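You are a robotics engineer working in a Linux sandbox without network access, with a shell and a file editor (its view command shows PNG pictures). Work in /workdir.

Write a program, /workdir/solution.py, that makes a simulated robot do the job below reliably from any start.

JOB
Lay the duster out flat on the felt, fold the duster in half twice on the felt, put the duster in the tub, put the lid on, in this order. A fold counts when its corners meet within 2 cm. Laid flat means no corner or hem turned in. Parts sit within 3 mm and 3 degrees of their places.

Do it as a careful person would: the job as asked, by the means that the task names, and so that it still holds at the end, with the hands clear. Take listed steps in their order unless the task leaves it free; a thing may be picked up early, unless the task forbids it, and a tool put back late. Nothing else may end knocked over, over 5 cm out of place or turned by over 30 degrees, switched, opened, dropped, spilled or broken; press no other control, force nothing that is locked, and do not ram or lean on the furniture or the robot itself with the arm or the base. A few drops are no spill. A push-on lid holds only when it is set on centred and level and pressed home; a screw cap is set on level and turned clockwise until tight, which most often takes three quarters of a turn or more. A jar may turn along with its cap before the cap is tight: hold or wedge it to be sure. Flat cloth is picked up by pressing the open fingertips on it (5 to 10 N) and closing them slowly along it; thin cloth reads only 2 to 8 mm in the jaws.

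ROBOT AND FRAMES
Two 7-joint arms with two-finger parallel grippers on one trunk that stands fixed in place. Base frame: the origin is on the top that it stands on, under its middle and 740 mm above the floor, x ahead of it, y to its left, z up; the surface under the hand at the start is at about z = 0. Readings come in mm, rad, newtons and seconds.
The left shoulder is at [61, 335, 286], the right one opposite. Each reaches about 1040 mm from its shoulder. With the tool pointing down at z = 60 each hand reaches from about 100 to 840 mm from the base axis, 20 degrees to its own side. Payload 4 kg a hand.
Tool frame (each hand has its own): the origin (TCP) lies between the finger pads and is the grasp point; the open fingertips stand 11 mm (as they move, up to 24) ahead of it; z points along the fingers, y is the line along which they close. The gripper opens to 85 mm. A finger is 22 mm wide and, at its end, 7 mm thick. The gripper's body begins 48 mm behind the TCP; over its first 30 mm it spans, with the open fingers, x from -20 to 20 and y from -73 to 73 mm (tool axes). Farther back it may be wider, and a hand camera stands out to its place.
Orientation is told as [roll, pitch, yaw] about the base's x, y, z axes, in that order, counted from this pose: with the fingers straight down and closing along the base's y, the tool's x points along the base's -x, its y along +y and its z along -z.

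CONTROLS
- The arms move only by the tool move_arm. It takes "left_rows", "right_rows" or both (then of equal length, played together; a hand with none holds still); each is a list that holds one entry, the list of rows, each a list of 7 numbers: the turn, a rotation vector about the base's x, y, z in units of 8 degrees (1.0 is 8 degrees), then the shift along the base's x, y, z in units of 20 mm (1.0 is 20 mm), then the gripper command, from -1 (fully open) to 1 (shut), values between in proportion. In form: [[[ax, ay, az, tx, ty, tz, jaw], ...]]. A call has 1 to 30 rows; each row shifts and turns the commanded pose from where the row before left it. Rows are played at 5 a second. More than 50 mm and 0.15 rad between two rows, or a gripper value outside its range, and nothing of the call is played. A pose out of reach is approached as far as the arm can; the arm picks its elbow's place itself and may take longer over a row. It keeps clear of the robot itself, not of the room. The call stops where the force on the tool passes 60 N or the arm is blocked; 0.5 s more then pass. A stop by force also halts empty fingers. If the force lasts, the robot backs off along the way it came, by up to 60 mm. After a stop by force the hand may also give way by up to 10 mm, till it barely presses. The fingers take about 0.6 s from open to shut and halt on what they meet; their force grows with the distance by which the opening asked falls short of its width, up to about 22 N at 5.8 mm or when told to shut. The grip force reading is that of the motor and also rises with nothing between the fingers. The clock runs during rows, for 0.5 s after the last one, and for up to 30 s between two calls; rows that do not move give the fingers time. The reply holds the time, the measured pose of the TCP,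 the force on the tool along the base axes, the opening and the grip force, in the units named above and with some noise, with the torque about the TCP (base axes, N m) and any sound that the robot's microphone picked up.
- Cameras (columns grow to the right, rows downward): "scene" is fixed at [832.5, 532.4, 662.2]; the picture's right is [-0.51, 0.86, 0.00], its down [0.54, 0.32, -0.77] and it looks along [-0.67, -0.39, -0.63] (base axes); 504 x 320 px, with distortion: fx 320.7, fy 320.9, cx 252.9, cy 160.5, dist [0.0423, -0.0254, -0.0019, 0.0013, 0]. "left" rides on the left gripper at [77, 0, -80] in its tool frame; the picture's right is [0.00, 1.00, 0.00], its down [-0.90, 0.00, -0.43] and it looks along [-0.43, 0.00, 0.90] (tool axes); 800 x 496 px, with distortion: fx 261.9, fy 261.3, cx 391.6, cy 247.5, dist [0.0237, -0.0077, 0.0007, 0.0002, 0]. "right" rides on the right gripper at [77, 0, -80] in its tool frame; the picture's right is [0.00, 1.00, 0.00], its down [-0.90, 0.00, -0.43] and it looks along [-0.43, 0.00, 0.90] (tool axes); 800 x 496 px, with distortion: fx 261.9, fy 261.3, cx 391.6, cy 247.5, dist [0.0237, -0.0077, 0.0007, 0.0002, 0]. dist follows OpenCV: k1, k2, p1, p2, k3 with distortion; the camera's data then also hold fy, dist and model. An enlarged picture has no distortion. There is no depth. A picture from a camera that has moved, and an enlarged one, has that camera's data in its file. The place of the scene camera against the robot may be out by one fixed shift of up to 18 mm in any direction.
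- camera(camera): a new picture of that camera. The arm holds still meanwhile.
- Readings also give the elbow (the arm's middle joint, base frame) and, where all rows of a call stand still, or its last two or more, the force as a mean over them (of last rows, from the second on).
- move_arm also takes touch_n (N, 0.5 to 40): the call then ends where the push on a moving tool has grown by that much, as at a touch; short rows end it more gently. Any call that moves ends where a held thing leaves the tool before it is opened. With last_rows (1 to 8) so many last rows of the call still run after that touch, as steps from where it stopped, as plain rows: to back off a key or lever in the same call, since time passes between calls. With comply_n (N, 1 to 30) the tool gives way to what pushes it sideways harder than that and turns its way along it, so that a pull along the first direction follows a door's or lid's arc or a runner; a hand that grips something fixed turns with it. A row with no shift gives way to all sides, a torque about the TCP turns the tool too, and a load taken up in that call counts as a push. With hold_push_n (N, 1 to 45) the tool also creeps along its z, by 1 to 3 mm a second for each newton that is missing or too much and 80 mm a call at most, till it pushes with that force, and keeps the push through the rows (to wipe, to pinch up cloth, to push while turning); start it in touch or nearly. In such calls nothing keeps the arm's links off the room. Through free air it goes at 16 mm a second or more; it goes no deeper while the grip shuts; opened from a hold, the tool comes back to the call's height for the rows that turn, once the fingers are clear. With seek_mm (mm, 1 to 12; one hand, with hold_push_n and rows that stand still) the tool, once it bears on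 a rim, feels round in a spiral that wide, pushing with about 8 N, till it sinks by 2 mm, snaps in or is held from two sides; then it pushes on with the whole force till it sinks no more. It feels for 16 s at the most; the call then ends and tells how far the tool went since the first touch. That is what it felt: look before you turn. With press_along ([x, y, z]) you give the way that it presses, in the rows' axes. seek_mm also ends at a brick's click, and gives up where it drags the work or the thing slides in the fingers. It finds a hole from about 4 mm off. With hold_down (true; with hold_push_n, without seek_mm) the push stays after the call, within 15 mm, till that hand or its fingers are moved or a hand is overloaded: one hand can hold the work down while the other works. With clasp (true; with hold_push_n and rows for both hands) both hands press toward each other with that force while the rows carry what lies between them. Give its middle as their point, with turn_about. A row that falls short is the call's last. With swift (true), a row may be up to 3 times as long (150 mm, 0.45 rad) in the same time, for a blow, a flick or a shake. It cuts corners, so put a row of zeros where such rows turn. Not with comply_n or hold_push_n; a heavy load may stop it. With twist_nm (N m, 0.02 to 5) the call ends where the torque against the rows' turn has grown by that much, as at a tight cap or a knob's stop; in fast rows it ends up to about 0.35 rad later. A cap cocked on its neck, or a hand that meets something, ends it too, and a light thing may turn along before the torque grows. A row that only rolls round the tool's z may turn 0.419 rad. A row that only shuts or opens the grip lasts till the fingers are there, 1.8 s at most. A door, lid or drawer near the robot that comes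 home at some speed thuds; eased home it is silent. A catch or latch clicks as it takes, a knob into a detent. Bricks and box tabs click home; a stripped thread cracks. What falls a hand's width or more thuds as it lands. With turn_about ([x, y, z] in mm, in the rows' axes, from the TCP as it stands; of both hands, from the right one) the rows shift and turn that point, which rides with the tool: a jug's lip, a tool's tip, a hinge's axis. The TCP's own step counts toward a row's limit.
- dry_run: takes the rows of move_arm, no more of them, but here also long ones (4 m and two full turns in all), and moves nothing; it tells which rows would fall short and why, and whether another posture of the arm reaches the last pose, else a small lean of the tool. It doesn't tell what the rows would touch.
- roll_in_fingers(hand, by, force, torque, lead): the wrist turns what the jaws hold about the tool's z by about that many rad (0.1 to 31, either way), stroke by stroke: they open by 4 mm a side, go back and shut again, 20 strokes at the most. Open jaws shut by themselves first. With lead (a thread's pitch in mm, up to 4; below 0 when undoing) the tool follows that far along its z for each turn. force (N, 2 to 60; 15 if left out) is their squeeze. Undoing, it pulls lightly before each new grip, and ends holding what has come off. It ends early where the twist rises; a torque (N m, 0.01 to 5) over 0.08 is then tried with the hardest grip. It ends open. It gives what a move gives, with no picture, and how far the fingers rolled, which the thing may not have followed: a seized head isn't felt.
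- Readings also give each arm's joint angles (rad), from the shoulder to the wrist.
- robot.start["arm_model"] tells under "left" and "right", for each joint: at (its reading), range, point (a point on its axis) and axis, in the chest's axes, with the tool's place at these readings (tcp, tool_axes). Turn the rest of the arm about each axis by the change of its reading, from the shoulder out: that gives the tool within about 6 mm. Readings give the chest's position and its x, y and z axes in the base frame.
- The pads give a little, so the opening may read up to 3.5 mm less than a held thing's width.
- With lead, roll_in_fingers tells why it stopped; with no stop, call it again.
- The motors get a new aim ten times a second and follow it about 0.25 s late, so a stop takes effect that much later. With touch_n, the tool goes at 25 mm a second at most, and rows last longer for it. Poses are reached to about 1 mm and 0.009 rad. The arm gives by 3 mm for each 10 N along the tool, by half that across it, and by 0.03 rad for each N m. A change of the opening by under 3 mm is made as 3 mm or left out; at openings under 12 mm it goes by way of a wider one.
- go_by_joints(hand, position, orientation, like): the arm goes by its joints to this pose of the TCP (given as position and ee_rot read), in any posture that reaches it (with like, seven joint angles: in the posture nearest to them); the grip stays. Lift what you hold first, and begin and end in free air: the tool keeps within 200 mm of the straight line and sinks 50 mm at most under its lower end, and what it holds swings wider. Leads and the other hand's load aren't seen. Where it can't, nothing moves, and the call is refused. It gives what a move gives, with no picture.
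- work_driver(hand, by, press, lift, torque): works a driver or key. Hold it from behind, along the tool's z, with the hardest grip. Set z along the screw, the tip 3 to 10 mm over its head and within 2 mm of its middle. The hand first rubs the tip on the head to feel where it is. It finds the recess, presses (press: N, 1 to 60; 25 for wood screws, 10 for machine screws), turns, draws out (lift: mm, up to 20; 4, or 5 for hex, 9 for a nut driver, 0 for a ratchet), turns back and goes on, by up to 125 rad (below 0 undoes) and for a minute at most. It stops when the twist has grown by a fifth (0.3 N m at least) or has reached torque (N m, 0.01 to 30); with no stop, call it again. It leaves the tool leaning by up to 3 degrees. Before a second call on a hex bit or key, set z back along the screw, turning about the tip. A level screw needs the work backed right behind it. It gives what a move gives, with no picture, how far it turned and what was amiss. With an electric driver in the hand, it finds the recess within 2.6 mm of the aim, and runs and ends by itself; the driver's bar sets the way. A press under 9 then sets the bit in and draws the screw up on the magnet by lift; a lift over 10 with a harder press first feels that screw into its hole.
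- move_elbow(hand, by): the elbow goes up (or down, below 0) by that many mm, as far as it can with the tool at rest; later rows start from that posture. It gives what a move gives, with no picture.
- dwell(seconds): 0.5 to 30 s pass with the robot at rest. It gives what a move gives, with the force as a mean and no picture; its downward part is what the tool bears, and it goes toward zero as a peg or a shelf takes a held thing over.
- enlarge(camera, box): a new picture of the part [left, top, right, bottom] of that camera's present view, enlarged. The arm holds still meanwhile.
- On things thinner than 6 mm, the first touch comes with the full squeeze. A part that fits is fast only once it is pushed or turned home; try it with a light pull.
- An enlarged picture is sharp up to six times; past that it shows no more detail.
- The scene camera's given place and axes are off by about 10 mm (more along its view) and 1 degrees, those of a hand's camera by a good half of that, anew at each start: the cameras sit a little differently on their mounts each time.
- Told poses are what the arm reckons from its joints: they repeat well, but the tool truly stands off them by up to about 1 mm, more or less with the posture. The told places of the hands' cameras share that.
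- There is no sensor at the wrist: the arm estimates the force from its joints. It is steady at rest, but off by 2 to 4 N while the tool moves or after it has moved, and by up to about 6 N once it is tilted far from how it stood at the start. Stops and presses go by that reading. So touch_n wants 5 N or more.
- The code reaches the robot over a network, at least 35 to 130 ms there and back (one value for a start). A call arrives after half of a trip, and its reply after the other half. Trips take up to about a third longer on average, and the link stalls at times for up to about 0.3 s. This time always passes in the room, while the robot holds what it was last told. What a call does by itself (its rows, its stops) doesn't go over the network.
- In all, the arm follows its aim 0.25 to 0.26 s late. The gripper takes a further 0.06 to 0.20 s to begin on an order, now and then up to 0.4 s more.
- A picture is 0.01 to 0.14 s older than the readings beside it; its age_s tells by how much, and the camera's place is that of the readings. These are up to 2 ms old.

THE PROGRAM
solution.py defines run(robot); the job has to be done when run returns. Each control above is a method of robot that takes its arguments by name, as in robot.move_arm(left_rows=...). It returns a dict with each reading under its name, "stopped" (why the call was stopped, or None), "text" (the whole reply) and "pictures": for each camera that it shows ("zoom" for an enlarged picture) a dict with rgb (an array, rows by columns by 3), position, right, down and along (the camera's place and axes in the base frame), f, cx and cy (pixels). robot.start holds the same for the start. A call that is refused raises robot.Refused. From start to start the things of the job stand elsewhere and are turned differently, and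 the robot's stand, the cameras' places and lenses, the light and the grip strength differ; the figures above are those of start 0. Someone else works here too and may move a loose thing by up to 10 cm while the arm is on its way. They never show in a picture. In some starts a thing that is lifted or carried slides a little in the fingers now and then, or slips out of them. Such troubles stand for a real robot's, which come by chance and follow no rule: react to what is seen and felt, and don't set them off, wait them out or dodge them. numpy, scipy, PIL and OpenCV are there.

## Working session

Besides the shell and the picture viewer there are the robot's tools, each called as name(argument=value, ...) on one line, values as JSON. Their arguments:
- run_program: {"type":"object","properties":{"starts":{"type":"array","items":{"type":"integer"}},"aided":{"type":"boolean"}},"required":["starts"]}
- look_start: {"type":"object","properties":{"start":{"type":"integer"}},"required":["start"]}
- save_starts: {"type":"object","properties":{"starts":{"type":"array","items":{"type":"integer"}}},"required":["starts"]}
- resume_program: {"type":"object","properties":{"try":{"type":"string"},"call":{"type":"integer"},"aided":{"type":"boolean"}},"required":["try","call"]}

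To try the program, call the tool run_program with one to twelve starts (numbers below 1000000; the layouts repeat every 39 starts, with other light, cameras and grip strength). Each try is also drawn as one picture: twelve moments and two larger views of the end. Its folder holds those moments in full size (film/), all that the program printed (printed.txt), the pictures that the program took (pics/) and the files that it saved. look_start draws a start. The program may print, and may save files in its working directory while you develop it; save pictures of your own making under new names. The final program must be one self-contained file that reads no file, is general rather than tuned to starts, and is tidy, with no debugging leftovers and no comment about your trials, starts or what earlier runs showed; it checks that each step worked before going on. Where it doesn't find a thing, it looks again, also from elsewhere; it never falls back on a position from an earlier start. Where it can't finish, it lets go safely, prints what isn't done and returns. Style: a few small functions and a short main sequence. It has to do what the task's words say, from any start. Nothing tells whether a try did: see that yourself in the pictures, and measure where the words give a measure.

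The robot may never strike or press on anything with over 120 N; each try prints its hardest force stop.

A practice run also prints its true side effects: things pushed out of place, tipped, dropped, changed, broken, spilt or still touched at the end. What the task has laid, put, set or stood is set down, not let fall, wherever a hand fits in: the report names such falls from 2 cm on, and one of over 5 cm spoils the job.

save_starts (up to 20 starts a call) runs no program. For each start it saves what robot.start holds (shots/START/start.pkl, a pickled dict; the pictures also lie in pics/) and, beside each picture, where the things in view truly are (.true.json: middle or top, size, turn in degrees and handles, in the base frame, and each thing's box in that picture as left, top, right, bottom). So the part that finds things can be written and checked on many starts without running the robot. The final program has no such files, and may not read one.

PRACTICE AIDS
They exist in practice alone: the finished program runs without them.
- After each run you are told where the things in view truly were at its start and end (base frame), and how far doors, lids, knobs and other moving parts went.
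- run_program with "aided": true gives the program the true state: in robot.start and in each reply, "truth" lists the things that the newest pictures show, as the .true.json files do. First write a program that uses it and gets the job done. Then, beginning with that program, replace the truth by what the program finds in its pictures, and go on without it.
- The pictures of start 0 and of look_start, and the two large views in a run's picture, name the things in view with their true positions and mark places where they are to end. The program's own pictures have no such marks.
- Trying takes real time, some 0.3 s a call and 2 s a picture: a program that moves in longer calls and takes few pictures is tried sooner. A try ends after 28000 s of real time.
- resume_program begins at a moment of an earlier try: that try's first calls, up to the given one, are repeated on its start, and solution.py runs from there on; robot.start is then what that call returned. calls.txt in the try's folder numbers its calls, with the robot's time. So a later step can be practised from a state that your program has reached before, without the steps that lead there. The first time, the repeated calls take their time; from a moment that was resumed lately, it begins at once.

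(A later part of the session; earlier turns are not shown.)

run_program(starts=[119,129,136,143,148,122,126,134,145,124,137,121], aided=true)

```text
start 119: the program ran to its end; ended at 1500 s after 754 calls; force stops 0; side effects: duster is still touched; picture: runs/138_start119/film.png
truly, at the start (base frame, mm): duster middle [199.0, 77.0, 17.0], its own corners [[311.0, 62.0, 5.0], [261.0, -10.0, 6.0], [125.0, 131.0, 1.0], [252.0, 153.0, 4.0]], 29% lying open; felt top [474.0, 276.0, 0.0], turned 45.0 degrees; duster tub top [768.0, 477.0, 4.0], turned 46.0 degrees; tub middle [768.0, 477.0, 25.0], turned 46.0 degrees; tub lid middle [545.0, 630.0, 17.0], turned -54.0 degrees
truly, at the end (base frame, mm): duster middle [399.0, 283.0, 1.0], its own corners [[189.0, 280.0, 1.0], [387.0, 494.0, 4.0], [600.0, 288.0, 8.0], [401.0, 81.0, 5.0]], 98% lying open; felt top [474.0, 276.0, 0.0], turned 45.0 degrees; duster tub top [768.0, 477.0, 4.0], turned 46.0 degrees; tub middle [768.0, 477.0, 25.0], turned 46.0 degrees; tub lid middle [589.0, 687.0, 17.0], turned -54.0 degrees
[317]   folded? 297 1 n87 len 153 wid 308 way 16 [295, 6, 286, 12, 295, 286] [(-146, -76), (-146, -70), (140, -73), (149, -73)]
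[347]   crease ok n96 w50 s3 [('r', 3.6, (0.0)), ('l', 2.9, (0.22))] [(143, -13), (152, -12), (-143, -9), (-143, -15)] -> [(137, -21), (151, -20), (-102, -3), (-95, -12)]
[399]   folded? 148 0 n104 len 154 wid 171 way 105 [30, 7, 27, 16, 23, 33] [(60, -60), (67, -59), (89, -64), (91, -48)]
[399]   packet 0 s3 SPREAD 33 [(-10, 14), (6, 12), (2, -17), (1, -10)]
[937] HITCH 269 the pinch did not hold
[1034] HITCH 307 the pinch did not hold
[1141] HITCH 345 the pinch did not hold
[1384]   TRACK tub 0 lid 72
[1549] HITCH 438 a corner stays tucked under
[1601] HITCH 458 the pinch did not hold
[1810]   folded? 297 1 n513 len 151 wid 310 way -163 [11, 286, 13, 290, 291, 286] [(-146, -69), (-142, -77), (144, -75), (144, -62)]
[1846]   crease ok n523 w44 s0 [('l', 1.9, (0.0)), ('r', 3.6, (0.34))] [(143, -10), (147, -2), (-143, -7), (-143, -21)] -> [(143, -13), (148, -4), (-109, -9), (-106, -28)]
[1902]   folded? 148 0 n531 len 172 wid 181 way 105 [66, 17, 78, 29, 67, 82] [(-89, -61), (-85, -45), (-22, -63), (-16, -85)]
[1902]   packet 0 s0 SPREAD 80 [(-19, 32), (-1, -31), (22, -37), (-2, 36)]
[2330] HITCH 647 the duster lies out of reach
[2627] EXC SystemError('time limit') [('run', 1619), ('fold_and_stow', 1475), ('flatten', 1105), ('tidy', 1082), ('smooth', 1732), ('smooth', 1006), ('follow', 420), ('play', 413), ('g', 1641)]
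[2627] end t 1500.5 calls 755 [(0.26), (0.59), (0.96), (0.49), (0.27), (0.38), (0.82), (0.93), (0.94), (0.73), (0.96), (0.96), (0.68), (0.68), (0.67), (0.64), (0.66), (0.68), (0.69), (0.69), (0.95), (0.96), (0.96), (0.98), (0.96), (0.97), (0.49), (0.3), (0.53), (0.74), (0.95), (0.94), (0.94), (0.93), (0.94), (0.94), (0.93), (0.91), (0.9), (0.95), (0.95)]

start 129: the program ran to its end; ended at 1501 s after 801 calls; force stops 0; side effects: duster on the floor; picture: runs/138_start129/film.png
truly, at the start (base frame, mm): duster middle [196.0, 121.0, 17.0], its own corners [[274.0, 128.0, 1.0], [261.0, 52.0, 13.0], [118.0, 163.0, 1.0], [214.0, 217.0, 1.0]], 25% lying open; felt top [474.0, 276.0, 0.0], turned 45.0 degrees; duster tub top [760.0, 438.0, 4.0], turned 44.0 degrees; tub middle [760.0, 438.0, 25.0], turned 44.0 degrees; tub lid middle [449.0, 588.0, 17.0], turned 120.0 degrees
truly, at the end (base frame, mm): duster middle [375.0, -240.0, -730.0], its own corners [[330.0, -199.0, -739.0], [332.0, -182.0, -706.0], [355.0, -224.0, -739.0], [514.0, -289.0, -719.0]], 33% lying open; felt top [474.0, 276.0, 0.0], turned 45.0 degrees; duster tub top [760.0, 438.0, 4.0], turned 44.0 degrees; tub middle [760.0, 438.0, 25.0], turned 44.0 degrees; tub lid middle [448.0, 590.0, 17.0], turned 120.0 degrees
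[429]   folded? 297 1 n135 len 153 wid 312 way -167 [9, 283, 14, 293, 289, 287] [(-146, -74), (-142, -60), (141, -64), (147, -71)]
[463]   crease ok n144 w50 s6 [('l', 10.5, (0.0)), ('r', 2.8, (0.22))] [(153, -4), (149, 9), (-134, 3), (-140, -4)] -> [(155, -4), (155, 16), (-99, 17), (-98, -6)]
[505]   folded? 148 0 n152 len 171 wid 182 way 104 [67, 37, 71, 4, 74, 63] [(-77, -64), (-74, -65), (-17, -85), (-3, -56)]
[505]   packet 0 s6 SPREAD 74 [(-3, 31), (-11, -39), (18, -26), (-4, 34)]
[1108]   folded? 297 0 n318 len 155 wid 306 way 12 [285, 9, 284, 17, 290, 279] [(-153, -59), (-148, -64), (129, -89), (136, -73)]
[1604] HITCH 424 the pinch did not hold
[2411]   folded? 297 1 n631 len 150 wid 306 way -168 [289, 12, 286, 19, 295, 281] [(-152, -56), (-143, -73), (137, -63), (143, -72)]
[2460]   crease ok n641 w50 s3 [('l', 2.8, (0.0)), ('r', 2.5, (0.22))] [(153, 7), (144, -9), (-142, -5), (-136, 4)] -> [(154, 13), (148, 0), (-105, 5), (-89, 6)]
[2517]   folded? 148 0 n649 len 156 wid 171 way 104 [24, 20, 21, 19, 34, 25] [(-84, -49), (-78, -67), (-60, -51), (-58, -70)]
[2517]   packet 0 s3 SPREAD 34 [(-10, 14), (8, 8), (11, -12), (-8, -10)]
[2790] HITCH 749 the duster is not to be seen
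[2842] HITCH 782 the pinch took nothing
[2873] EXC SystemError('time limit') [('run', 1619), ('fold_and_stow', 1475), ('flatten', 1116), ('spread', 982), ('pinch', 1666), ('pinch', 834), ('wipe_off', 1754), ('wipe_off', 864), ('rub', 450), ('play', 413), ('g', 1641)]
[2873] end t 1500.6 calls 802 [(0.23), (0.47), (0.68), (0.95), (0.97), (0.96), (0.51), (0.29), (0.42), (0.41), (0.53), (0.5), (0.74), (0.77), (0.95), (0.5), (0.42), (0.46), (0.45), (0.46), (0.46), (0.46), (0.47), (0.5), (0.9), (0.93), (0.66), (0.95), (0.96), (0.98), (0.5), (0.27), (0.58), (0.94), (0.04), (0.04)]

start 136: the program ran to its end; ended at 1504 s after 771 calls; force stops 0; side effects: none; picture: runs/138_start136/film.png
truly, at the start (base frame, mm): duster middle [199.0, 128.0, 13.0], its own corners [[299.0, 100.0, 1.0], [246.0, 35.0, 1.0], [144.0, 189.0, 1.0], [257.0, 206.0, 1.0]], 28% lying open; felt top [474.0, 276.0, 0.0], turned 45.0 degrees; duster tub top [727.0, 382.0, 4.0], turned 42.0 degrees; tub middle [727.0, 382.0, 25.0], turned 42.0 degrees; tub lid middle [438.0, 592.0, 17.0], turned 43.0 degrees
truly, at the end (base frame, mm): duster middle [502.0, 235.0, 2.0], its own corners [[493.0, 29.0, 1.0], [707.0, 231.0, 1.0], [507.0, 430.0, 1.0], [305.0, 245.0, 5.0]], 96% lying open; felt top [474.0, 276.0, 0.0], turned 45.0 degrees; duster tub top [727.0, 382.0, 4.0], turned 42.0 degrees; tub middle [727.0, 382.0, 25.0], turned 42.0 degrees; tub lid middle [436.0, 601.0, 17.0], turned 42.0 degrees
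[196] HITCH 49 the pinch did not hold
[364]   folded? 297 1 n111 len 153 wid 309 way 27 [54, 291, 20, 279, 264, 307] [(-146, -59), (-110, -96), (143, -22), (160, -32)]
[390]   crease ok n120 w38 s3 [('r', 1.7, (0.0)), ('l', 2.3, (0.22))] [(127, 6), (141, -9), (-137, 0), (-161, 45)] -> [(129, -7), (147, -6), (-109, -5), (-135, 42)]
[421]   folded? 148 0 n128 len 158 wid 171 way 105 [43, 76, 38, 11, 37, 39] [(29, -85), (61, -64), (66, -66), (83, -33)]
[421]   packet 0 s3 SPREAD 76 [(-29, 24), (2, 1), (4, 6), (24, -31)]
[904]   folded? 297 1 n267 len 145 wid 307 way 16 [16, 289, 9, 286, 289, 286] [(-146, -71), (-143, -62), (142, -69), (142, -53)]
[931]   crease ok n277 w44 s9 [('r', 3.2, (0.0)), ('l', 3.5, (0.22))] [(151, 13), (152, -2), (-134, -6), (-136, -14)] -> [(149, 1), (158, 0), (-97, -3), (-97, -12)]
[966]   folded? 148 0 n285 len 160 wid 160 way 105 [38, 10, 15, 28, 31, 15] [(55, -53), (60, -80), (65, -45), (66, -55)]
[966]   packet 0 s9 SPREAD 35 [(-13, 4), (22, -2), (-5, -6), (-4, 4)]
[1370] HITCH 417 the duster lies out of reach
[1903]   folded? 297 1 n557 len 148 wid 303 way 8 [9, 295, 13, 279, 292, 282] [(-151, -61), (-139, -63), (140, -74), (143, -80)]
[1938]   crease ok n566 w50 s6 [('r', 8.4, (0.0)), ('l', 3.2, (0.22))] [(150, 0), (153, -6), (-142, -2), (-129, -3)] -> [(154, 12), (155, 7), (-102, 4), (-91, 4)]
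[1983]   folded? 148 0 n574 len 167 wid 170 way 105 [70, 38, 55, 15, 59, 61] [(5, -50), (20, -81), (65, -52), (74, -65)]
[1983]   packet 0 s6 SPREAD 70 [(3, 33), (-12, -36), (19, -21), (-10, 24)]
[2205] HITCH 635 the duster lies out of reach
[2592] EXC SystemError('time limit') [('run', 1619), ('fold_and_stow', 1475), ('flatten', 1105), ('tidy', 1082), ('smooth', 1732), ('smooth', 1004), ('touch_down', 816), ('follow', 420), ('play', 413), ('g', 1641)]
[2592] end t 1504.3 calls 772 [(0.26), (0.43), (0.46), (0.95), (0.95), (0.48), (0.26), (0.46), (0.81), (0.93), (0.94), (0.72), (0.98), (0.47), (0.27), (0.41), (0.59), (0.35), (0.71), (0.89), (0.91), (0.91), (0.67), (0.94), (0.94), (0.69), (0.7), (0.96), (0.96), (0.49), (0.27), (0.54), (0.96), (0.96), (0.96), (0.97), (0.94), (0.95), (0.67), (0.58), (0.94), (0.94)]

start 143: the program ran to its end; ended at 1502 s after 795 calls; force stops 0; side effects: none; picture: runs/138_start143/film.png
truly, at the start (base frame, mm): duster middle [182.0, 41.0, 16.0], its own corners [[266.0, 43.0, 1.0], [231.0, -34.0, 5.0], [109.0, 93.0, 1.0], [211.0, 128.0, 1.0]], 25% lying open; felt top [474.0, 276.0, 0.0], turned 45.0 degrees; duster tub top [682.0, 392.0, 4.0], turned 69.0 degrees; tub middle [682.0, 392.0, 25.0], turned 69.0 degrees; tub lid middle [514.0, 621.0, 17.0], turned 74.0 degrees
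truly, at the end (base frame, mm): duster middle [463.0, 166.0, 4.0], its own corners [[650.0, 218.0, 5.0], [492.0, 26.0, 1.0], [281.0, 108.0, 1.0], [430.0, 303.0, 1.0]], 85% lying open; felt top [474.0, 276.0, 0.0], turned 45.0 degrees; duster tub top [682.0, 392.0, 4.0], turned 69.0 degrees; tub middle [682.0, 392.0, 25.0], turned 69.0 degrees; tub lid middle [514.0, 621.0, 17.0], turned 74.0 degrees
[306]   folded? 297 1 n112 len 153 wid 303 way 13 [290, 7, 287, 9, 295, 282] [(-149, -71), (-144, -75), (139, -72), (147, -76)]
[336]   crease ok n121 w44 s6 [('r', 1.6, (0.0)), ('l', 3.6, (0.22))] [(145, -8), (153, -11), (-137, -11), (-142, -7)] -> [(152, -6), (162, -7), (-99, -9), (-98, -7)]
[373]   folded? 148 0 n129 len 182 wid 158 way 135 [23, 19, 16, 46, 41, 24] [(54, -96), (54, -50), (56, -73), (68, -58)]
[373]   packet 0 s6 SPREAD 46 [(-19, -4), (27, -4), (4, -2), (-11, 10)]
[1091]   folded? 297 1 n352 len 148 wid 311 way 12 [11, 281, 14, 290, 282, 288] [(-142, -71), (-140, -61), (140, -76), (148, -64)]
[1119]   crease ok n362 w44 s0 [('r', 3.6, (0.0)), ('l', 2.0, (0.22))] [(137, -23), (145, -11), (-145, -7), (-143, 3)] -> [(140, -15), (149, 3), (-111, 5), (-102, 14)]
[1151]   folded? 148 0 n370 len 155 wid 167 way 105 [18, 39, 36, 5, 37, 15] [(48, -69), (54, -74), (56, -79), (81, -51)]
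[1151]   packet 0 s0 SPREAD 37 [(-17, 21), (6, -6), (11, -4), (0, -12)]
[1770]   folded? 297 1 n523 len 152 wid 306 way 16 [284, 15, 292, 9, 294, 282] [(-149, -67), (-139, -78), (142, -67), (145, -75)]
[1802]   crease ok n533 w44 s3 [('r', 2.0, (0.0)), ('l', 2.4, (0.22))] [(145, -5), (148, -13), (-136, -12), (-146, -1)] -> [(148, 1), (152, -6), (-128, 13), (-112, 0)]
[1846]   folded? 148 0 n541 len 179 wid 167 way 135 [36, 71, 11, 71, 75, 73] [(-5, -60), (3, -94), (66, -58), (69, -69)]
[1846]   packet 0 s3 SPREAD 75 [(-12, 33), (-11, -38), (24, -30), (-1, 36)]
[2167] HITCH 613 the duster slipped out of the fingers
[2681] HITCH 746 the pinch did not hold
[2794] HITCH 785 the duster slipped out of the fingers
[2812] EXC SystemError('time limit') [('run', 1619), ('fold_and_stow', 1475), ('flatten', 1116), ('spread', 982), ('pinch', 1666), ('pinch', 823), ('touch_down', 816), ('follow', 420), ('play', 413), ('g', 1641)]
[2812] end t 1502.4 calls 796 [(0.23), (0.55), (0.94), (0.94), (0.96), (0.5), (0.27), (0.45), (0.5), (0.45), (0.46), (0.45), (0.49), (0.53), (0.89), (0.95), (0.95), (0.48), (0.27), (0.35), (0.53), (0.94), (0.96), (0.71), (0.95), (0.96), (0.5), (0.28), (0.32), (0.38), (0.88), (0.44), (0.51), (0.57), (0.7), (0.71), (0.9), (0.9), (0.92), (0.85)]

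start 148: the program ran to its end; ended at 1124 s after 602 calls; force stops 0; side effects: none; picture: runs/138_start148/film.png
truly, at the start (base frame, mm): duster middle [246.0, 42.0, 16.0], its own corners [[339.0, 60.0, 1.0], [323.0, -23.0, 8.0], [160.0, 61.0, 1.0], [283.0, 115.0, 1.0]], 27% lying open; felt top [474.0, 276.0, 0.0], turned 45.0 degrees; duster tub top [757.0, 464.0, 4.0], turned 56.0 degrees; tub middle [757.0, 464.0, 25.0], turned 56.0 degrees; tub lid middle [441.0, 635.0, 17.0], turned -115.0 degrees
truly, at the end (base frame, mm): felt top [474.0, 276.0, 0.0], turned 45.0 degrees; tub middle [757.0, 464.0, 25.0], turned 55.0 degrees; tub lid middle [757.0, 464.0, 60.0], turned -125.0 degrees
[541]   folded? 297 1 n174 len 150 wid 304 way -164 [19, 272, 7, 291, 290, 273] [(-145, -72), (-144, -75), (128, -68), (146, -73)]
[576]   crease ok n183 w44 s6 [('l', 2.4, (0.0)), ('r', 2.8, (0.34))] [(150, -11), (151, -8), (-140, -9), (-122, -3)] -> [(148, -12), (150, -9), (-130, 22), (-109, 16)]
[619]   folded? 148 0 n191 len 190 wid 195 way 106 [88, 26, 80, 69, 112, 56] [(-86, -52), (-60, -57), (-7, -41), (11, -108)]
[619]   packet 0 s6 SPREAD 112 [(-13, 50), (-23, -29), (43, -46), (-7, 25)]
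[975] HITCH 315 the pinch did not hold
[1129] HITCH 376 the duster slipped out of the fingers
[1814]   folded? 297 1 n539 len 150 wid 302 way 14 [285, 6, 288, 7, 289, 284] [(-142, -79), (-142, -72), (143, -73), (146, -71)]
[1850]   crease ok n549 w50 s3 [('r', 2.4, (0.0)), ('l', 12.0, (0.22))] [(149, -6), (145, -8), (-139, -13), (-139, -6)] -> [(154, -6), (150, -8), (-105, -6), (-91, -5)]
[1894]   folded? 148 1 n557 len 153 wid 153 way 106 [5, 10, 16, 17, 15, 16] [(64, -58), (68, -75), (72, -72), (76, -64)]
[1894]   packet 1 s3 SPREAD 17 [(-3, 6), (4, 2), (8, -2), (-9, -6)]
[1899]   stow plan 2.5 left (447,359,0 y-209 l2) (567,394,30 y-259 l16) (833,471,14 y-259 l23)
[1989]   neat? 1 n578 150x151 fill 0.93 out 4 rim -5.1 [12, 7, 24, 18, 16, 21]
[1989]   tubbed 1 SPREAD 23
The duster lies folded in the tub and the lid is on.
[2027] end t 1124.2 calls 602 [(0.25), (0.57), (0.86), (0.94), (0.94), (0.67), (0.97), (0.97), (0.49), (0.3), (0.46), (0.5), (0.76), (0.9), (0.95), (0.66), (0.56), (0.6), (0.62), (0.64), (0.26), (0.41), (0.51), (0.92), (0.95), (0.66), (0.66), (0.97), (0.5), (0.25), (0.24)]

start 122: the program ran to its end; ended at 1505 s after 818 calls; force stops 2, the hardest at 69 N; side effects: none; picture: runs/138_start122/film.png
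truly, at the start (base frame, mm): duster middle [-101.0, -161.0, 16.0], its own corners [[-20.0, -154.0, 1.0], [-18.0, -230.0, 16.0], [-194.0, -141.0, 1.0], [-150.0, -82.0, 1.0]], 27% lying open; felt top [262.0, 64.0, 0.0], turned 45.0 degrees; duster tub top [517.0, 169.0, 4.0], turned 37.0 degrees; tub middle [517.0, 169.0, 25.0], turned 37.0 degrees; tub lid middle [263.0, 504.0, 17.0], turned 76.0 degrees
truly, at the end (base frame, mm): duster middle [249.0, 61.0, 3.0], its own corners [[172.0, -105.0, 10.0], [130.0, -7.0, 3.0], [377.0, 134.0, 12.0], [418.0, 26.0, 16.0]], 68% lying open; felt top [262.0, 64.0, 0.0], turned 45.0 degrees; duster tub top [588.0, 199.0, 4.0], turned 37.0 degrees; tub middle [588.0, 199.0, 25.0], turned 37.0 degrees; tub lid middle [263.0, 504.0, 17.0], turned 76.0 degrees
[464] HITCH 172 the pinch did not hold
[625] HITCH 217 the pinch did not hold
[832]   folded? 297 1 n292 len 148 wid 301 way -170 [278, 18, 289, 5, 293, 275] [(-149, -78), (-134, -75), (141, -72), (144, -68)]
[858]   crease ok n302 w50 s3 [('l', 2.0, (0.0)), ('r', 2.4, (0.22))] [(138, -9), (153, -11), (-136, -12), (-140, -8)] -> [(139, -5), (154, -8), (-105, 8), (-101, 6)]
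[892]   folded? 148 0 n310 len 153 wid 163 way 74 [39, 28, 23, 2, 23, 40] [(-78, -45), (-76, -73), (-56, -75), (-55, -76)]
[892]   packet 0 s3 SPREAD 38 [(-22, 11), (6, 10), (9, -11), (7, -10)]
[1066] HITCH 379 the pinch did not hold
[1127] HITCH 408 the pinch did not hold
[1404] HITCH 478 the pinch did not hold
[1684] HITCH 542 the pinch did not hold
[1945] HITCH 628 the pinch did not hold
[2033] HITCH 651 the duster slipped out of the fingers
[2616] EXC SystemError('time limit') [('run', 1619), ('fold_and_stow', 1475), ('flatten', 1113), ('untuck', 1094), ('spread', 981), ('hover', 809), ('go', 569), ('travel', 544), ('follow', 420), ('play', 413), ('g', 1641)]
[2616] end t 1505.3 calls 819 [(0.23), (0.36), (0.9), (0.95), (0.65), (0.65), (0.67), (0.67), (0.94), (0.95), (0.96), (0.49), (0.26), (0.35), (0.43), (0.45), (0.45), (0.49), (0.5), (0.52), (0.49), (0.8), (0.85), (0.94), (0.95), (0.69), (0.69), (0.69), (0.29), (0.32), (0.74), (0.84), (0.92), (0.92), (0.67), (0.68)]

start 126: the program ran to its end; ended at 1501 s after 791 calls; force stops 0; side effects: none; picture: runs/138_start126/film.png
truly, at the start (base frame, mm): duster middle [-87.0, -156.0, 17.0], its own corners [[17.0, -188.0, 2.0], [-40.0, -250.0, 10.0], [-147.0, -93.0, 1.0], [-55.0, -49.0, 1.0]], 29% lying open; felt top [262.0, 64.0, 0.0], turned 45.0 degrees; duster tub top [584.0, 226.0, 4.0], turned 48.0 degrees; tub middle [584.0, 226.0, 25.0], turned 48.0 degrees; tub lid middle [325.0, 392.0, 17.0], turned 85.0 degrees
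truly, at the end (base frame, mm): duster middle [304.0, 77.0, 2.0], its own corners [[94.0, 74.0, 1.0], [301.0, 269.0, 3.0], [510.0, 76.0, 7.0], [306.0, -128.0, 1.0]], 98% lying open; felt top [262.0, 64.0, 0.0], turned 45.0 degrees; duster tub top [584.0, 226.0, 4.0], turned 48.0 degrees; tub middle [584.0, 226.0, 25.0], turned 48.0 degrees; tub lid middle [325.0, 392.0, 17.0], turned 85.0 degrees
[679] HITCH 230 the pinch did not hold
[959] HITCH 339 the pinch did not hold
[1202]   folded? 297 1 n440 len 146 wid 312 way 166 [9, 281, 6, 292, 288, 285] [(-146, -72), (-143, -77), (139, -71), (145, -70)]
[1213] HITCH 444 the duster has been moved
[1220]   folded? 297 1 n452 len 146 wid 311 way 166 [9, 281, 6, 292, 288, 285] [(-144, -73), (-140, -78), (141, -72), (148, -71)]
[1233] HITCH 457 the duster has been moved
[1243]   folded? 297 1 n465 len 146 wid 311 way 166 [9, 281, 6, 292, 288, 285] [(-144, -73), (-140, -78), (141, -72), (147, -71)]
[1287]   crease ok n472 w44 s6 [('l', 3.5, (0.0)), ('r', 1.5, (0.22))] [(147, -12), (153, -10), (-138, -11), (-135, -16)] -> [(149, -3), (153, -5), (-99, -6), (-96, -13)]
[1345]   folded? 148 0 n481 len 149 wid 162 way -75 [14, 15, 5, 20, 16, 20] [(62, -60), (67, -60), (78, -71), (81, -57)]
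[1345]   packet 0 s6 SPREAD 20 [(-5, 9), (9, 6), (-2, -10), (-2, -5)]
[2412] EXC SystemError('time limit') [('run', 1619), ('fold_and_stow', 1475), ('flatten', 1113), ('untuck', 1091), ('turn_over', 1743), ('turn_over', 1045), ('hover', 809), ('go', 566), ('travel', 545), ('right_elbows', 458), ('g', 1641)]
[2412] end t 1500.6 calls 792 [(0.26), (0.35), (0.79), (0.95), (0.95), (0.95), (0.68), (0.68), (0.96), (0.97), (0.69), (0.68), (0.66), (0.92), (0.93), (0.63), (0.65), (0.66), (0.67), (0.96), (0.96), (0.98), (0.48), (0.48), (0.48), (0.26), (0.44), (0.88), (0.85), (0.54), (0.54), (0.59), (0.93), (0.94), (0.95), (0.67), (0.66), (0.96), (0.96), (0.97), (0.74), (0.96), (0.98)]

start 134: the program ran to its end; ended at 1501 s after 805 calls; force stops 0; side effects: duster is still touched; picture: runs/138_start134/film.png
truly, at the start (base frame, mm): duster middle [-36.0, -181.0, 16.0], its own corners [[57.0, -204.0, 1.0], [5.0, -274.0, 11.0], [-106.0, -128.0, 1.0], [-29.0, -97.0, 1.0]], 26% lying open; felt top [262.0, 64.0, 0.0], turned 45.0 degrees; duster tub top [513.0, 195.0, 4.0], turned 53.0 degrees; tub middle [513.0, 195.0, 25.0], turned 53.0 degrees; tub lid middle [269.0, 378.0, 17.0], turned 35.0 degrees
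truly, at the end (base frame, mm): duster middle [179.0, 279.0, 253.0], its own corners [[47.0, 165.0, 312.0], [145.0, 232.0, 114.0], [302.0, 402.0, 193.0], [219.0, 314.0, 259.0]], 16% lying open; felt top [262.0, 64.0, 0.0], turned 45.0 degrees; duster tub top [513.0, 195.0, 4.0], turned 53.0 degrees; tub middle [513.0, 195.0, 25.0], turned 53.0 degrees; tub lid middle [269.0, 384.0, 17.0], turned 35.0 degrees
[198] HITCH 107 no clear way for the right and left arm
[299] HITCH 148 the pinch did not hold
[764] HITCH 286 a corner stays tucked under
[864]   folded? 297 1 n332 len 151 wid 308 way -166 [286, 30, 289, 3, 292, 283] [(-145, -70), (-137, -42), (144, -78), (147, -78)]
[890]   crease ok n341 w44 s3 [('l', 3.2, (0.0)), ('r', 3.2, (0.22))] [(139, 22), (147, -7), (-142, -10), (-145, -9)] -> [(139, 17), (145, -10), (-110, -8), (-111, -7)]
[907] HITCH 343 the left hand did not get there: None
solution.py:45: RuntimeWarning: invalid value encountered in scalar divide
  return v / abs(v)
[1673] HITCH 554 the left hand did not get there: None
[1787]   folded? 297 1 n593 len 143 wid 308 way -164 [18, 285, 20, 284, 287, 283] [(-143, -53), (-138, -33), (140, -84), (143, -69)]
[1831]   crease ok n602 w44 s0 [('l', 3.6, (0.0)), ('r', 2.4, (0.22))] [(137, 17), (141, -2), (-144, -13), (-146, 2)] -> [(136, 34), (145, 13), (-113, -7), (-110, 4)]
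[1861] HITCH 604 the left hand did not get there: None
[1994] HITCH 625 there is no way to lay the duster from this hold
[2097] HITCH 656 there is no way to lay the duster from this hold
[2754] EXC SystemError('time limit') [('run', 1619), ('fold_and_stow', 1475), ('flatten', 1116), ('spread', 986), ('stretch', 1663), ('stretch', 966), ('follow', 420), ('play', 413), ('g', 1641)]
[2754] end t 1501.0 calls 806 [(0.24), (0.39), (0.39), (0.75), (0.74), (0.73), (0.91), (0.91), (0.68), (0.68), (0.96), (0.93), (0.96), (0.5), (0.14), (0.38), (0.57), (0.91), (0.92), (0.66), (0.67), (0.94), (0.94), (0.98), (0.95), (0.95), (0.46), (0.21), (0.21), (0.18), (0.32), (0.54), (0.75), (0.67), (0.68), (0.73)]

start 145: the program ran to its end; ended at 1503 s after 764 calls; force stops 0; side effects: none; picture: runs/138_start145/film.png
truly, at the start (base frame, mm): duster middle [-103.0, -186.0, 16.0], its own corners [[-28.0, -160.0, 1.0], [-15.0, -240.0, 2.0], [-208.0, -166.0, 1.0], [-68.0, -101.0, 4.0]], 27% lying open; felt top [262.0, 64.0, 0.0], turned 45.0 degrees; duster tub top [513.0, 213.0, 4.0], turned -49.0 degrees; tub middle [513.0, 213.0, 25.0], turned -49.0 degrees; tub lid middle [322.0, 431.0, 17.0], turned -22.0 degrees
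truly, at the end (base frame, mm): duster middle [300.0, 35.0, 2.0], its own corners [[308.0, 241.0, 1.0], [114.0, 48.0, 5.0], [285.0, -164.0, 7.0], [497.0, 21.0, 4.0]], 94% lying open; felt top [262.0, 64.0, 0.0], turned 45.0 degrees; duster tub top [513.0, 213.0, 4.0], turned -49.0 degrees; tub middle [513.0, 213.0, 25.0], turned -49.0 degrees; tub lid middle [257.0, 412.0, 17.0], turned -27.0 degrees
[122] HITCH 40 there is no way to lay the duster from this hold
[1231]   folded? 297 1 n375 len 151 wid 306 way 161 [13, 285, 8, 287, 289, 284] [(-146, -65), (-142, -76), (142, -68), (143, -76)]
[1279]   crease ok n385 w38 s3 [('l', 2.6, (0.0)), ('r', 2.6, (0.22))] [(146, -17), (145, -9), (-142, -3), (-139, -15)] -> [(151, -14), (151, 4), (-128, 18), (-101, -7)]
[1339]   folded? 148 0 n393 len 181 wid 178 way -75 [90, 23, 77, 38, 73, 92] [(-5, -73), (9, -92), (72, -67), (83, -47)]
[1339]   packet 0 s3 SPREAD 92 [(-3, 32), (3, -45), (22, -31), (-22, 43)]
[2009]   TRACK tub 0 lid 67
[2716] EXC SystemError('time limit') [('run', 1619), ('fold_and_stow', 1475), ('flatten', 1105), ('tidy', 1080), ('sweep_corners', 1074), ('sweep_out', 1741), ('sweep_out', 1031), ('touch_down', 816), ('follow', 420), ('play', 413), ('g', 1641)]
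[2716] end t 1502.6 calls 765 [(0.25), (0.25), (0.31), (0.42), (0.41), (0.41), (0.43), (0.46), (0.46), (0.31), (0.47), (0.46), (0.48), (0.88), (0.93), (0.96), (0.48), (0.29), (0.28), (0.49), (0.7), (0.86), (0.9), (0.22), (0.33), (0.37), (0.58), (0.64), (0.91), (0.8), (0.89), (0.94), (0.68), (0.68), (0.95)]

start 124: the program ran to its end; ended at 1503 s after 888 calls; force stops 0; side effects: duster is still touched; picture: runs/138_start124/film.png
truly, at the start (base frame, mm): duster middle [235.0, 132.0, 16.0], its own corners [[339.0, 106.0, 1.0], [279.0, 41.0, 8.0], [152.0, 203.0, 1.0], [282.0, 224.0, 1.0]], 27% lying open; felt top [544.0, 347.0, 0.0], turned 45.0 degrees; duster tub top [744.0, 489.0, 4.0], turned 54.0 degrees; tub middle [744.0, 489.0, 25.0], turned 54.0 degrees; tub lid middle [565.0, 681.0, 17.0], turned -139.0 degrees
truly, at the end (base frame, mm): duster middle [484.0, 361.0, 4.0], its own corners [[481.0, 175.0, 2.0], [639.0, 388.0, 1.0], [474.0, 542.0, 11.0], [320.0, 341.0, 2.0]], 83% lying open; felt top [544.0, 347.0, 0.0], turned 45.0 degrees; duster tub top [744.0, 489.0, 4.0], turned 54.0 degrees; tub middle [744.0, 489.0, 25.0], turned 54.0 degrees; tub lid middle [565.0, 681.0, 17.0], turned -139.0 degrees
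his hold
[217] HITCH 65 the duster slipped out of the fingers
[275] HITCH 89 there is no way to lay the duster from this hold
[372] HITCH 117 the left hand did not get there: None
[602] HITCH 193 there is no way to lay the duster from this hold
[646] HITCH 211 there is no way to lay the duster from this hold
[684] HITCH 228 there is no way to lay the duster from this hold
[723] HITCH 246 there is no way to lay the duster from this hold
[762] HITCH 262 there is no way to lay the duster from this hold
[814] HITCH 311 no clear way for the right and left arm
[840] HITCH 328 there is no way to lay the duster from this hold
[869] HITCH 346 there is no way to lay the duster from this hold
[1027] HITCH 424 there is no way to lay the duster from this hold
[1056] HITCH 439 there is no way to lay the duster from this hold
[1099] HITCH 457 the right hand did not get there: stopped in row 14 (right hand): the arm was blocked; the commanded pose is now the measured one
[1176] HITCH 486 there is no way to lay the duster from this hold
[1251] HITCH 509 there is no way to lay the duster from this hold
[1379] HITCH 536 there is no way to lay the duster from this hold
[1475] HITCH 560 there is no way to lay the duster from this hold
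[1528] HITCH 577 there is no way to lay the duster from this hold
[1583] HITCH 595 there is no way to lay the duster from this hold
[1650] HITCH 613 the right hand did not get there: None
[1741] HITCH 664 no clear way for the right and left arm
[1779] HITCH 680 there is no way to lay the duster from this hold
[1833] HITCH 698 there is no way to lay the duster from this hold
[1989] HITCH 729 the left hand did not get there: stopped in row 1 (right hand): the arm was blocked (hand on the other arm); the commanded pose is now the measured one
[2062] HITCH 758 there is no way to lay the duster from this hold
[2107] HITCH 775 there is no way to lay the duster from this hold
[2148] HITCH 791 there is no way to lay the duster from this hold
[2453] EXC IndexError('list index out of range') [('run', 1619), ('fold_and_stow', 1475), ('flatten', 1113), ('untuck', 1091), ('turn_over', 1743), ('turn_over', 1047), ('try_hold', 1751)]
[2453] end t 1502.8 calls 889 [(0.24), (0.26), (0.35), (0.27), (0.26), (0.5), (0.77), (0.85), (0.86), (0.86), (0.87), (0.84), (0.85), (0.85), (0.85), (0.84), (0.88), (0.83), (0.84), (0.83), (0.23), (0.35), (0.34), (0.37), (0.36), (0.37), (0.37), (0.43), (0.44), (0.45), (0.45), (0.53), (0.52), (0.53), (0.53), (0.52), (0.7), (0.85)]

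start 137: the program ran to its end; ended at 1503 s after 770 calls; force stops 0; side effects: duster is still touched; picture: runs/138_start137/film.png
truly, at the start (base frame, mm): duster middle [150.0, -48.0, 16.0], its own corners [[227.0, -60.0, 1.0], [183.0, -131.0, 3.0], [115.0, 4.0, 1.0], [189.0, 35.0, 2.0]], 25% lying open; felt top [403.0, 205.0, 0.0], turned 45.0 degrees; duster tub top [648.0, 342.0, 4.0], turned 53.0 degrees; tub middle [648.0, 342.0, 25.0], turned 53.0 degrees; tub lid middle [413.0, 512.0, 17.0], turned 80.0 degrees
truly, at the end (base frame, mm): duster middle [548.0, 243.0, 164.0], its own corners [[494.0, 377.0, 23.0], [556.0, 110.0, 28.0], [602.0, 104.0, 269.0], [515.0, 385.0, 260.0]], 12% lying open; felt top [403.0, 205.0, 0.0], turned 45.0 degrees; duster tub top [648.0, 342.0, 4.0], turned 53.0 degrees; tub middle [648.0, 342.0, 25.0], turned 53.0 degrees; tub lid middle [413.0, 512.0, 17.0], turned 80.0 degrees
[268] HITCH 76 the duster slipped out of the fingers
[846] HITCH 239 a corner stays tucked under
[913]   folded? 297 1 n267 len 152 wid 308 way -163 [293, 5, 287, 8, 294, 285] [(-148, -75), (-146, -70), (139, -80), (146, -78)]
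[925] HITCH 272 the duster has been moved
[932]   folded? 297 1 n280 len 153 wid 308 way -163 [293, 5, 287, 8, 294, 285] [(-148, -75), (-146, -70), (139, -80), (147, -78)]
[941] HITCH 284 the duster has been moved
[948]   folded? 297 1 n292 len 153 wid 308 way -163 [293, 5, 287, 8, 294, 285] [(-148, -75), (-146, -70), (139, -81), (146, -78)]
[977]   crease ok n299 w44 s6 [('l', 2.8, (0.0)), ('r', 2.4, (0.34))] [(151, -16), (149, -11), (-143, -10), (-135, -12)] -> [(152, -11), (149, -10), (-110, -7), (-97, -10)]
[1006]   folded? 148 1 n307 len 153 wid 151 way 105 [12, 10, 10, 15, 21, 11] [(-72, -60), (-70, -75), (-70, -58), (-69, -68)]
[1006]   packet 1 s6 SPREAD 18 [(-8, -1), (3, -1), (10, 0), (-5, 2)]
[1009]   stow plan 11.4 left (286,216,0 y-120 l34) (444,346,30 y-262 l10) (721,362,14 y-262 l0)
[1076]   neat? 1 n327 148x152 fill 0.91 out -9 rim -15.7 [11, 13, 13, 13, 21, 12]
[1076]   tubbed 1 SPREAD 19
[1764] HITCH 526 the pinch did not hold
[1808] HITCH 544 the duster slipped out of the fingers
[2612] EXC SystemError('time limit') [('run', 1619), ('fold_and_stow', 1475), ('fold_once', 1283), ('lay_far_half', 1772), ('lay_far_half', 1250), ('follow', 420), ('play', 413), ('g', 1641)]
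[2612] end t 1503.2 calls 771 [(0.24), (0.36), (0.49), (0.32), (0.33), (0.5), (0.72), (0.92), (0.93), (0.97), (0.97), (0.5), (0.5), (0.5), (0.25), (0.23), (0.41), (0.53), (0.87), (0.91), (0.95), (0.68), (0.69), (0.96), (0.97), (0.95), (0.33), (0.59), (0.92), (0.94), (0.68), (0.58), (0.96), (0.95), (0.68), (0.68), (0.97), (0.97), (0.98)]

start 121: the program ran to its end; ended at 1501 s after 856 calls; force stops 0; side effects: duster is still touched; picture: runs/138_start121/film.png
truly, at the start (base frame, mm): duster middle [242.0, 443.0, 17.0], its own corners [[169.0, 367.0, 1.0], [146.0, 443.0, 6.0], [339.0, 484.0, 1.0], [297.0, 372.0, 1.0]], 26% lying open; felt top [160.0, 70.0, 0.0], turned -90.0 degrees; duster tub top [64.0, -166.0, 4.0], turned 90.0 degrees; tub middle [64.0, -166.0, 25.0], turned 90.0 degrees; tub lid middle [413.0, -197.0, 17.0], turned 152.0 degrees
truly, at the end (base frame, mm): duster middle [213.0, 172.0, 6.0], its own corners [[365.0, 239.0, 19.0], [242.0, 74.0, 7.0], [42.0, 209.0, 16.0], [218.0, 75.0, 8.0]], 41% lying open; felt top [160.0, 70.0, 0.0], turned -90.0 degrees; duster tub top [64.0, -166.0, 4.0], turned 90.0 degrees; tub middle [64.0, -166.0, 25.0], turned 90.0 degrees; tub lid middle [413.0, -197.0, 17.0], turned 152.0 degrees
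[109] HITCH 33 the pinch did not hold
[147] HITCH 49 the pinch did not hold
[497] HITCH 172 the right hand did not get there: None
[847] HITCH 269 a corner stays tucked under
[942] HITCH 306 a corner stays tucked under
[1017] HITCH 343 the right hand did not get there: None
[1052] HITCH 358 the right hand did not get there: None
[1163] HITCH 404 the right hand did not get there: None
[1181] HITCH 416 a corner does not lie open where it should
[1271] HITCH 451 the right hand did not get there: None
[1581] HITCH 529 the left hand did not get there: stopped in row 3 (left hand): the arm was blocked (arm near the other arm); the commanded pose is now the measured one
[1708] HITCH 587 the pinch did not hold
[1848] HITCH 622 there is no way to lay the duster from this hold
[2118] HITCH 687 there is no way to lay the duster from this hold
[2212] HITCH 712 the left hand did not get there: None
[2438] HITCH 802 there is no way to lay the duster from this hold
[2588] HITCH 842 there is no way to lay the duster from this hold
[2612] EXC SystemError('time limit') [('run', 1619), ('fold_and_stow', 1475), ('flatten', 1116), ('spread', 982), ('pinch', 1666), ('pinch', 824), ('rub', 450), ('play', 413), ('g', 1641)]
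[2612] end t 1500.6 calls 857 [(0.24), (0.25), (0.25), (0.36), (0.8), (0.93), (0.94), (0.73), (0.73), (0.72), (0.93), (0.97), (0.97), (0.95), (0.97), (0.97), (0.91), (0.95), (0.96), (0.96), (0.97), (0.37), (0.38), (0.45), (0.46), (0.59), (0.58), (0.47), (0.47), (0.48), (0.5), (0.31), (0.38), (0.39), (0.39), (0.39)]
```

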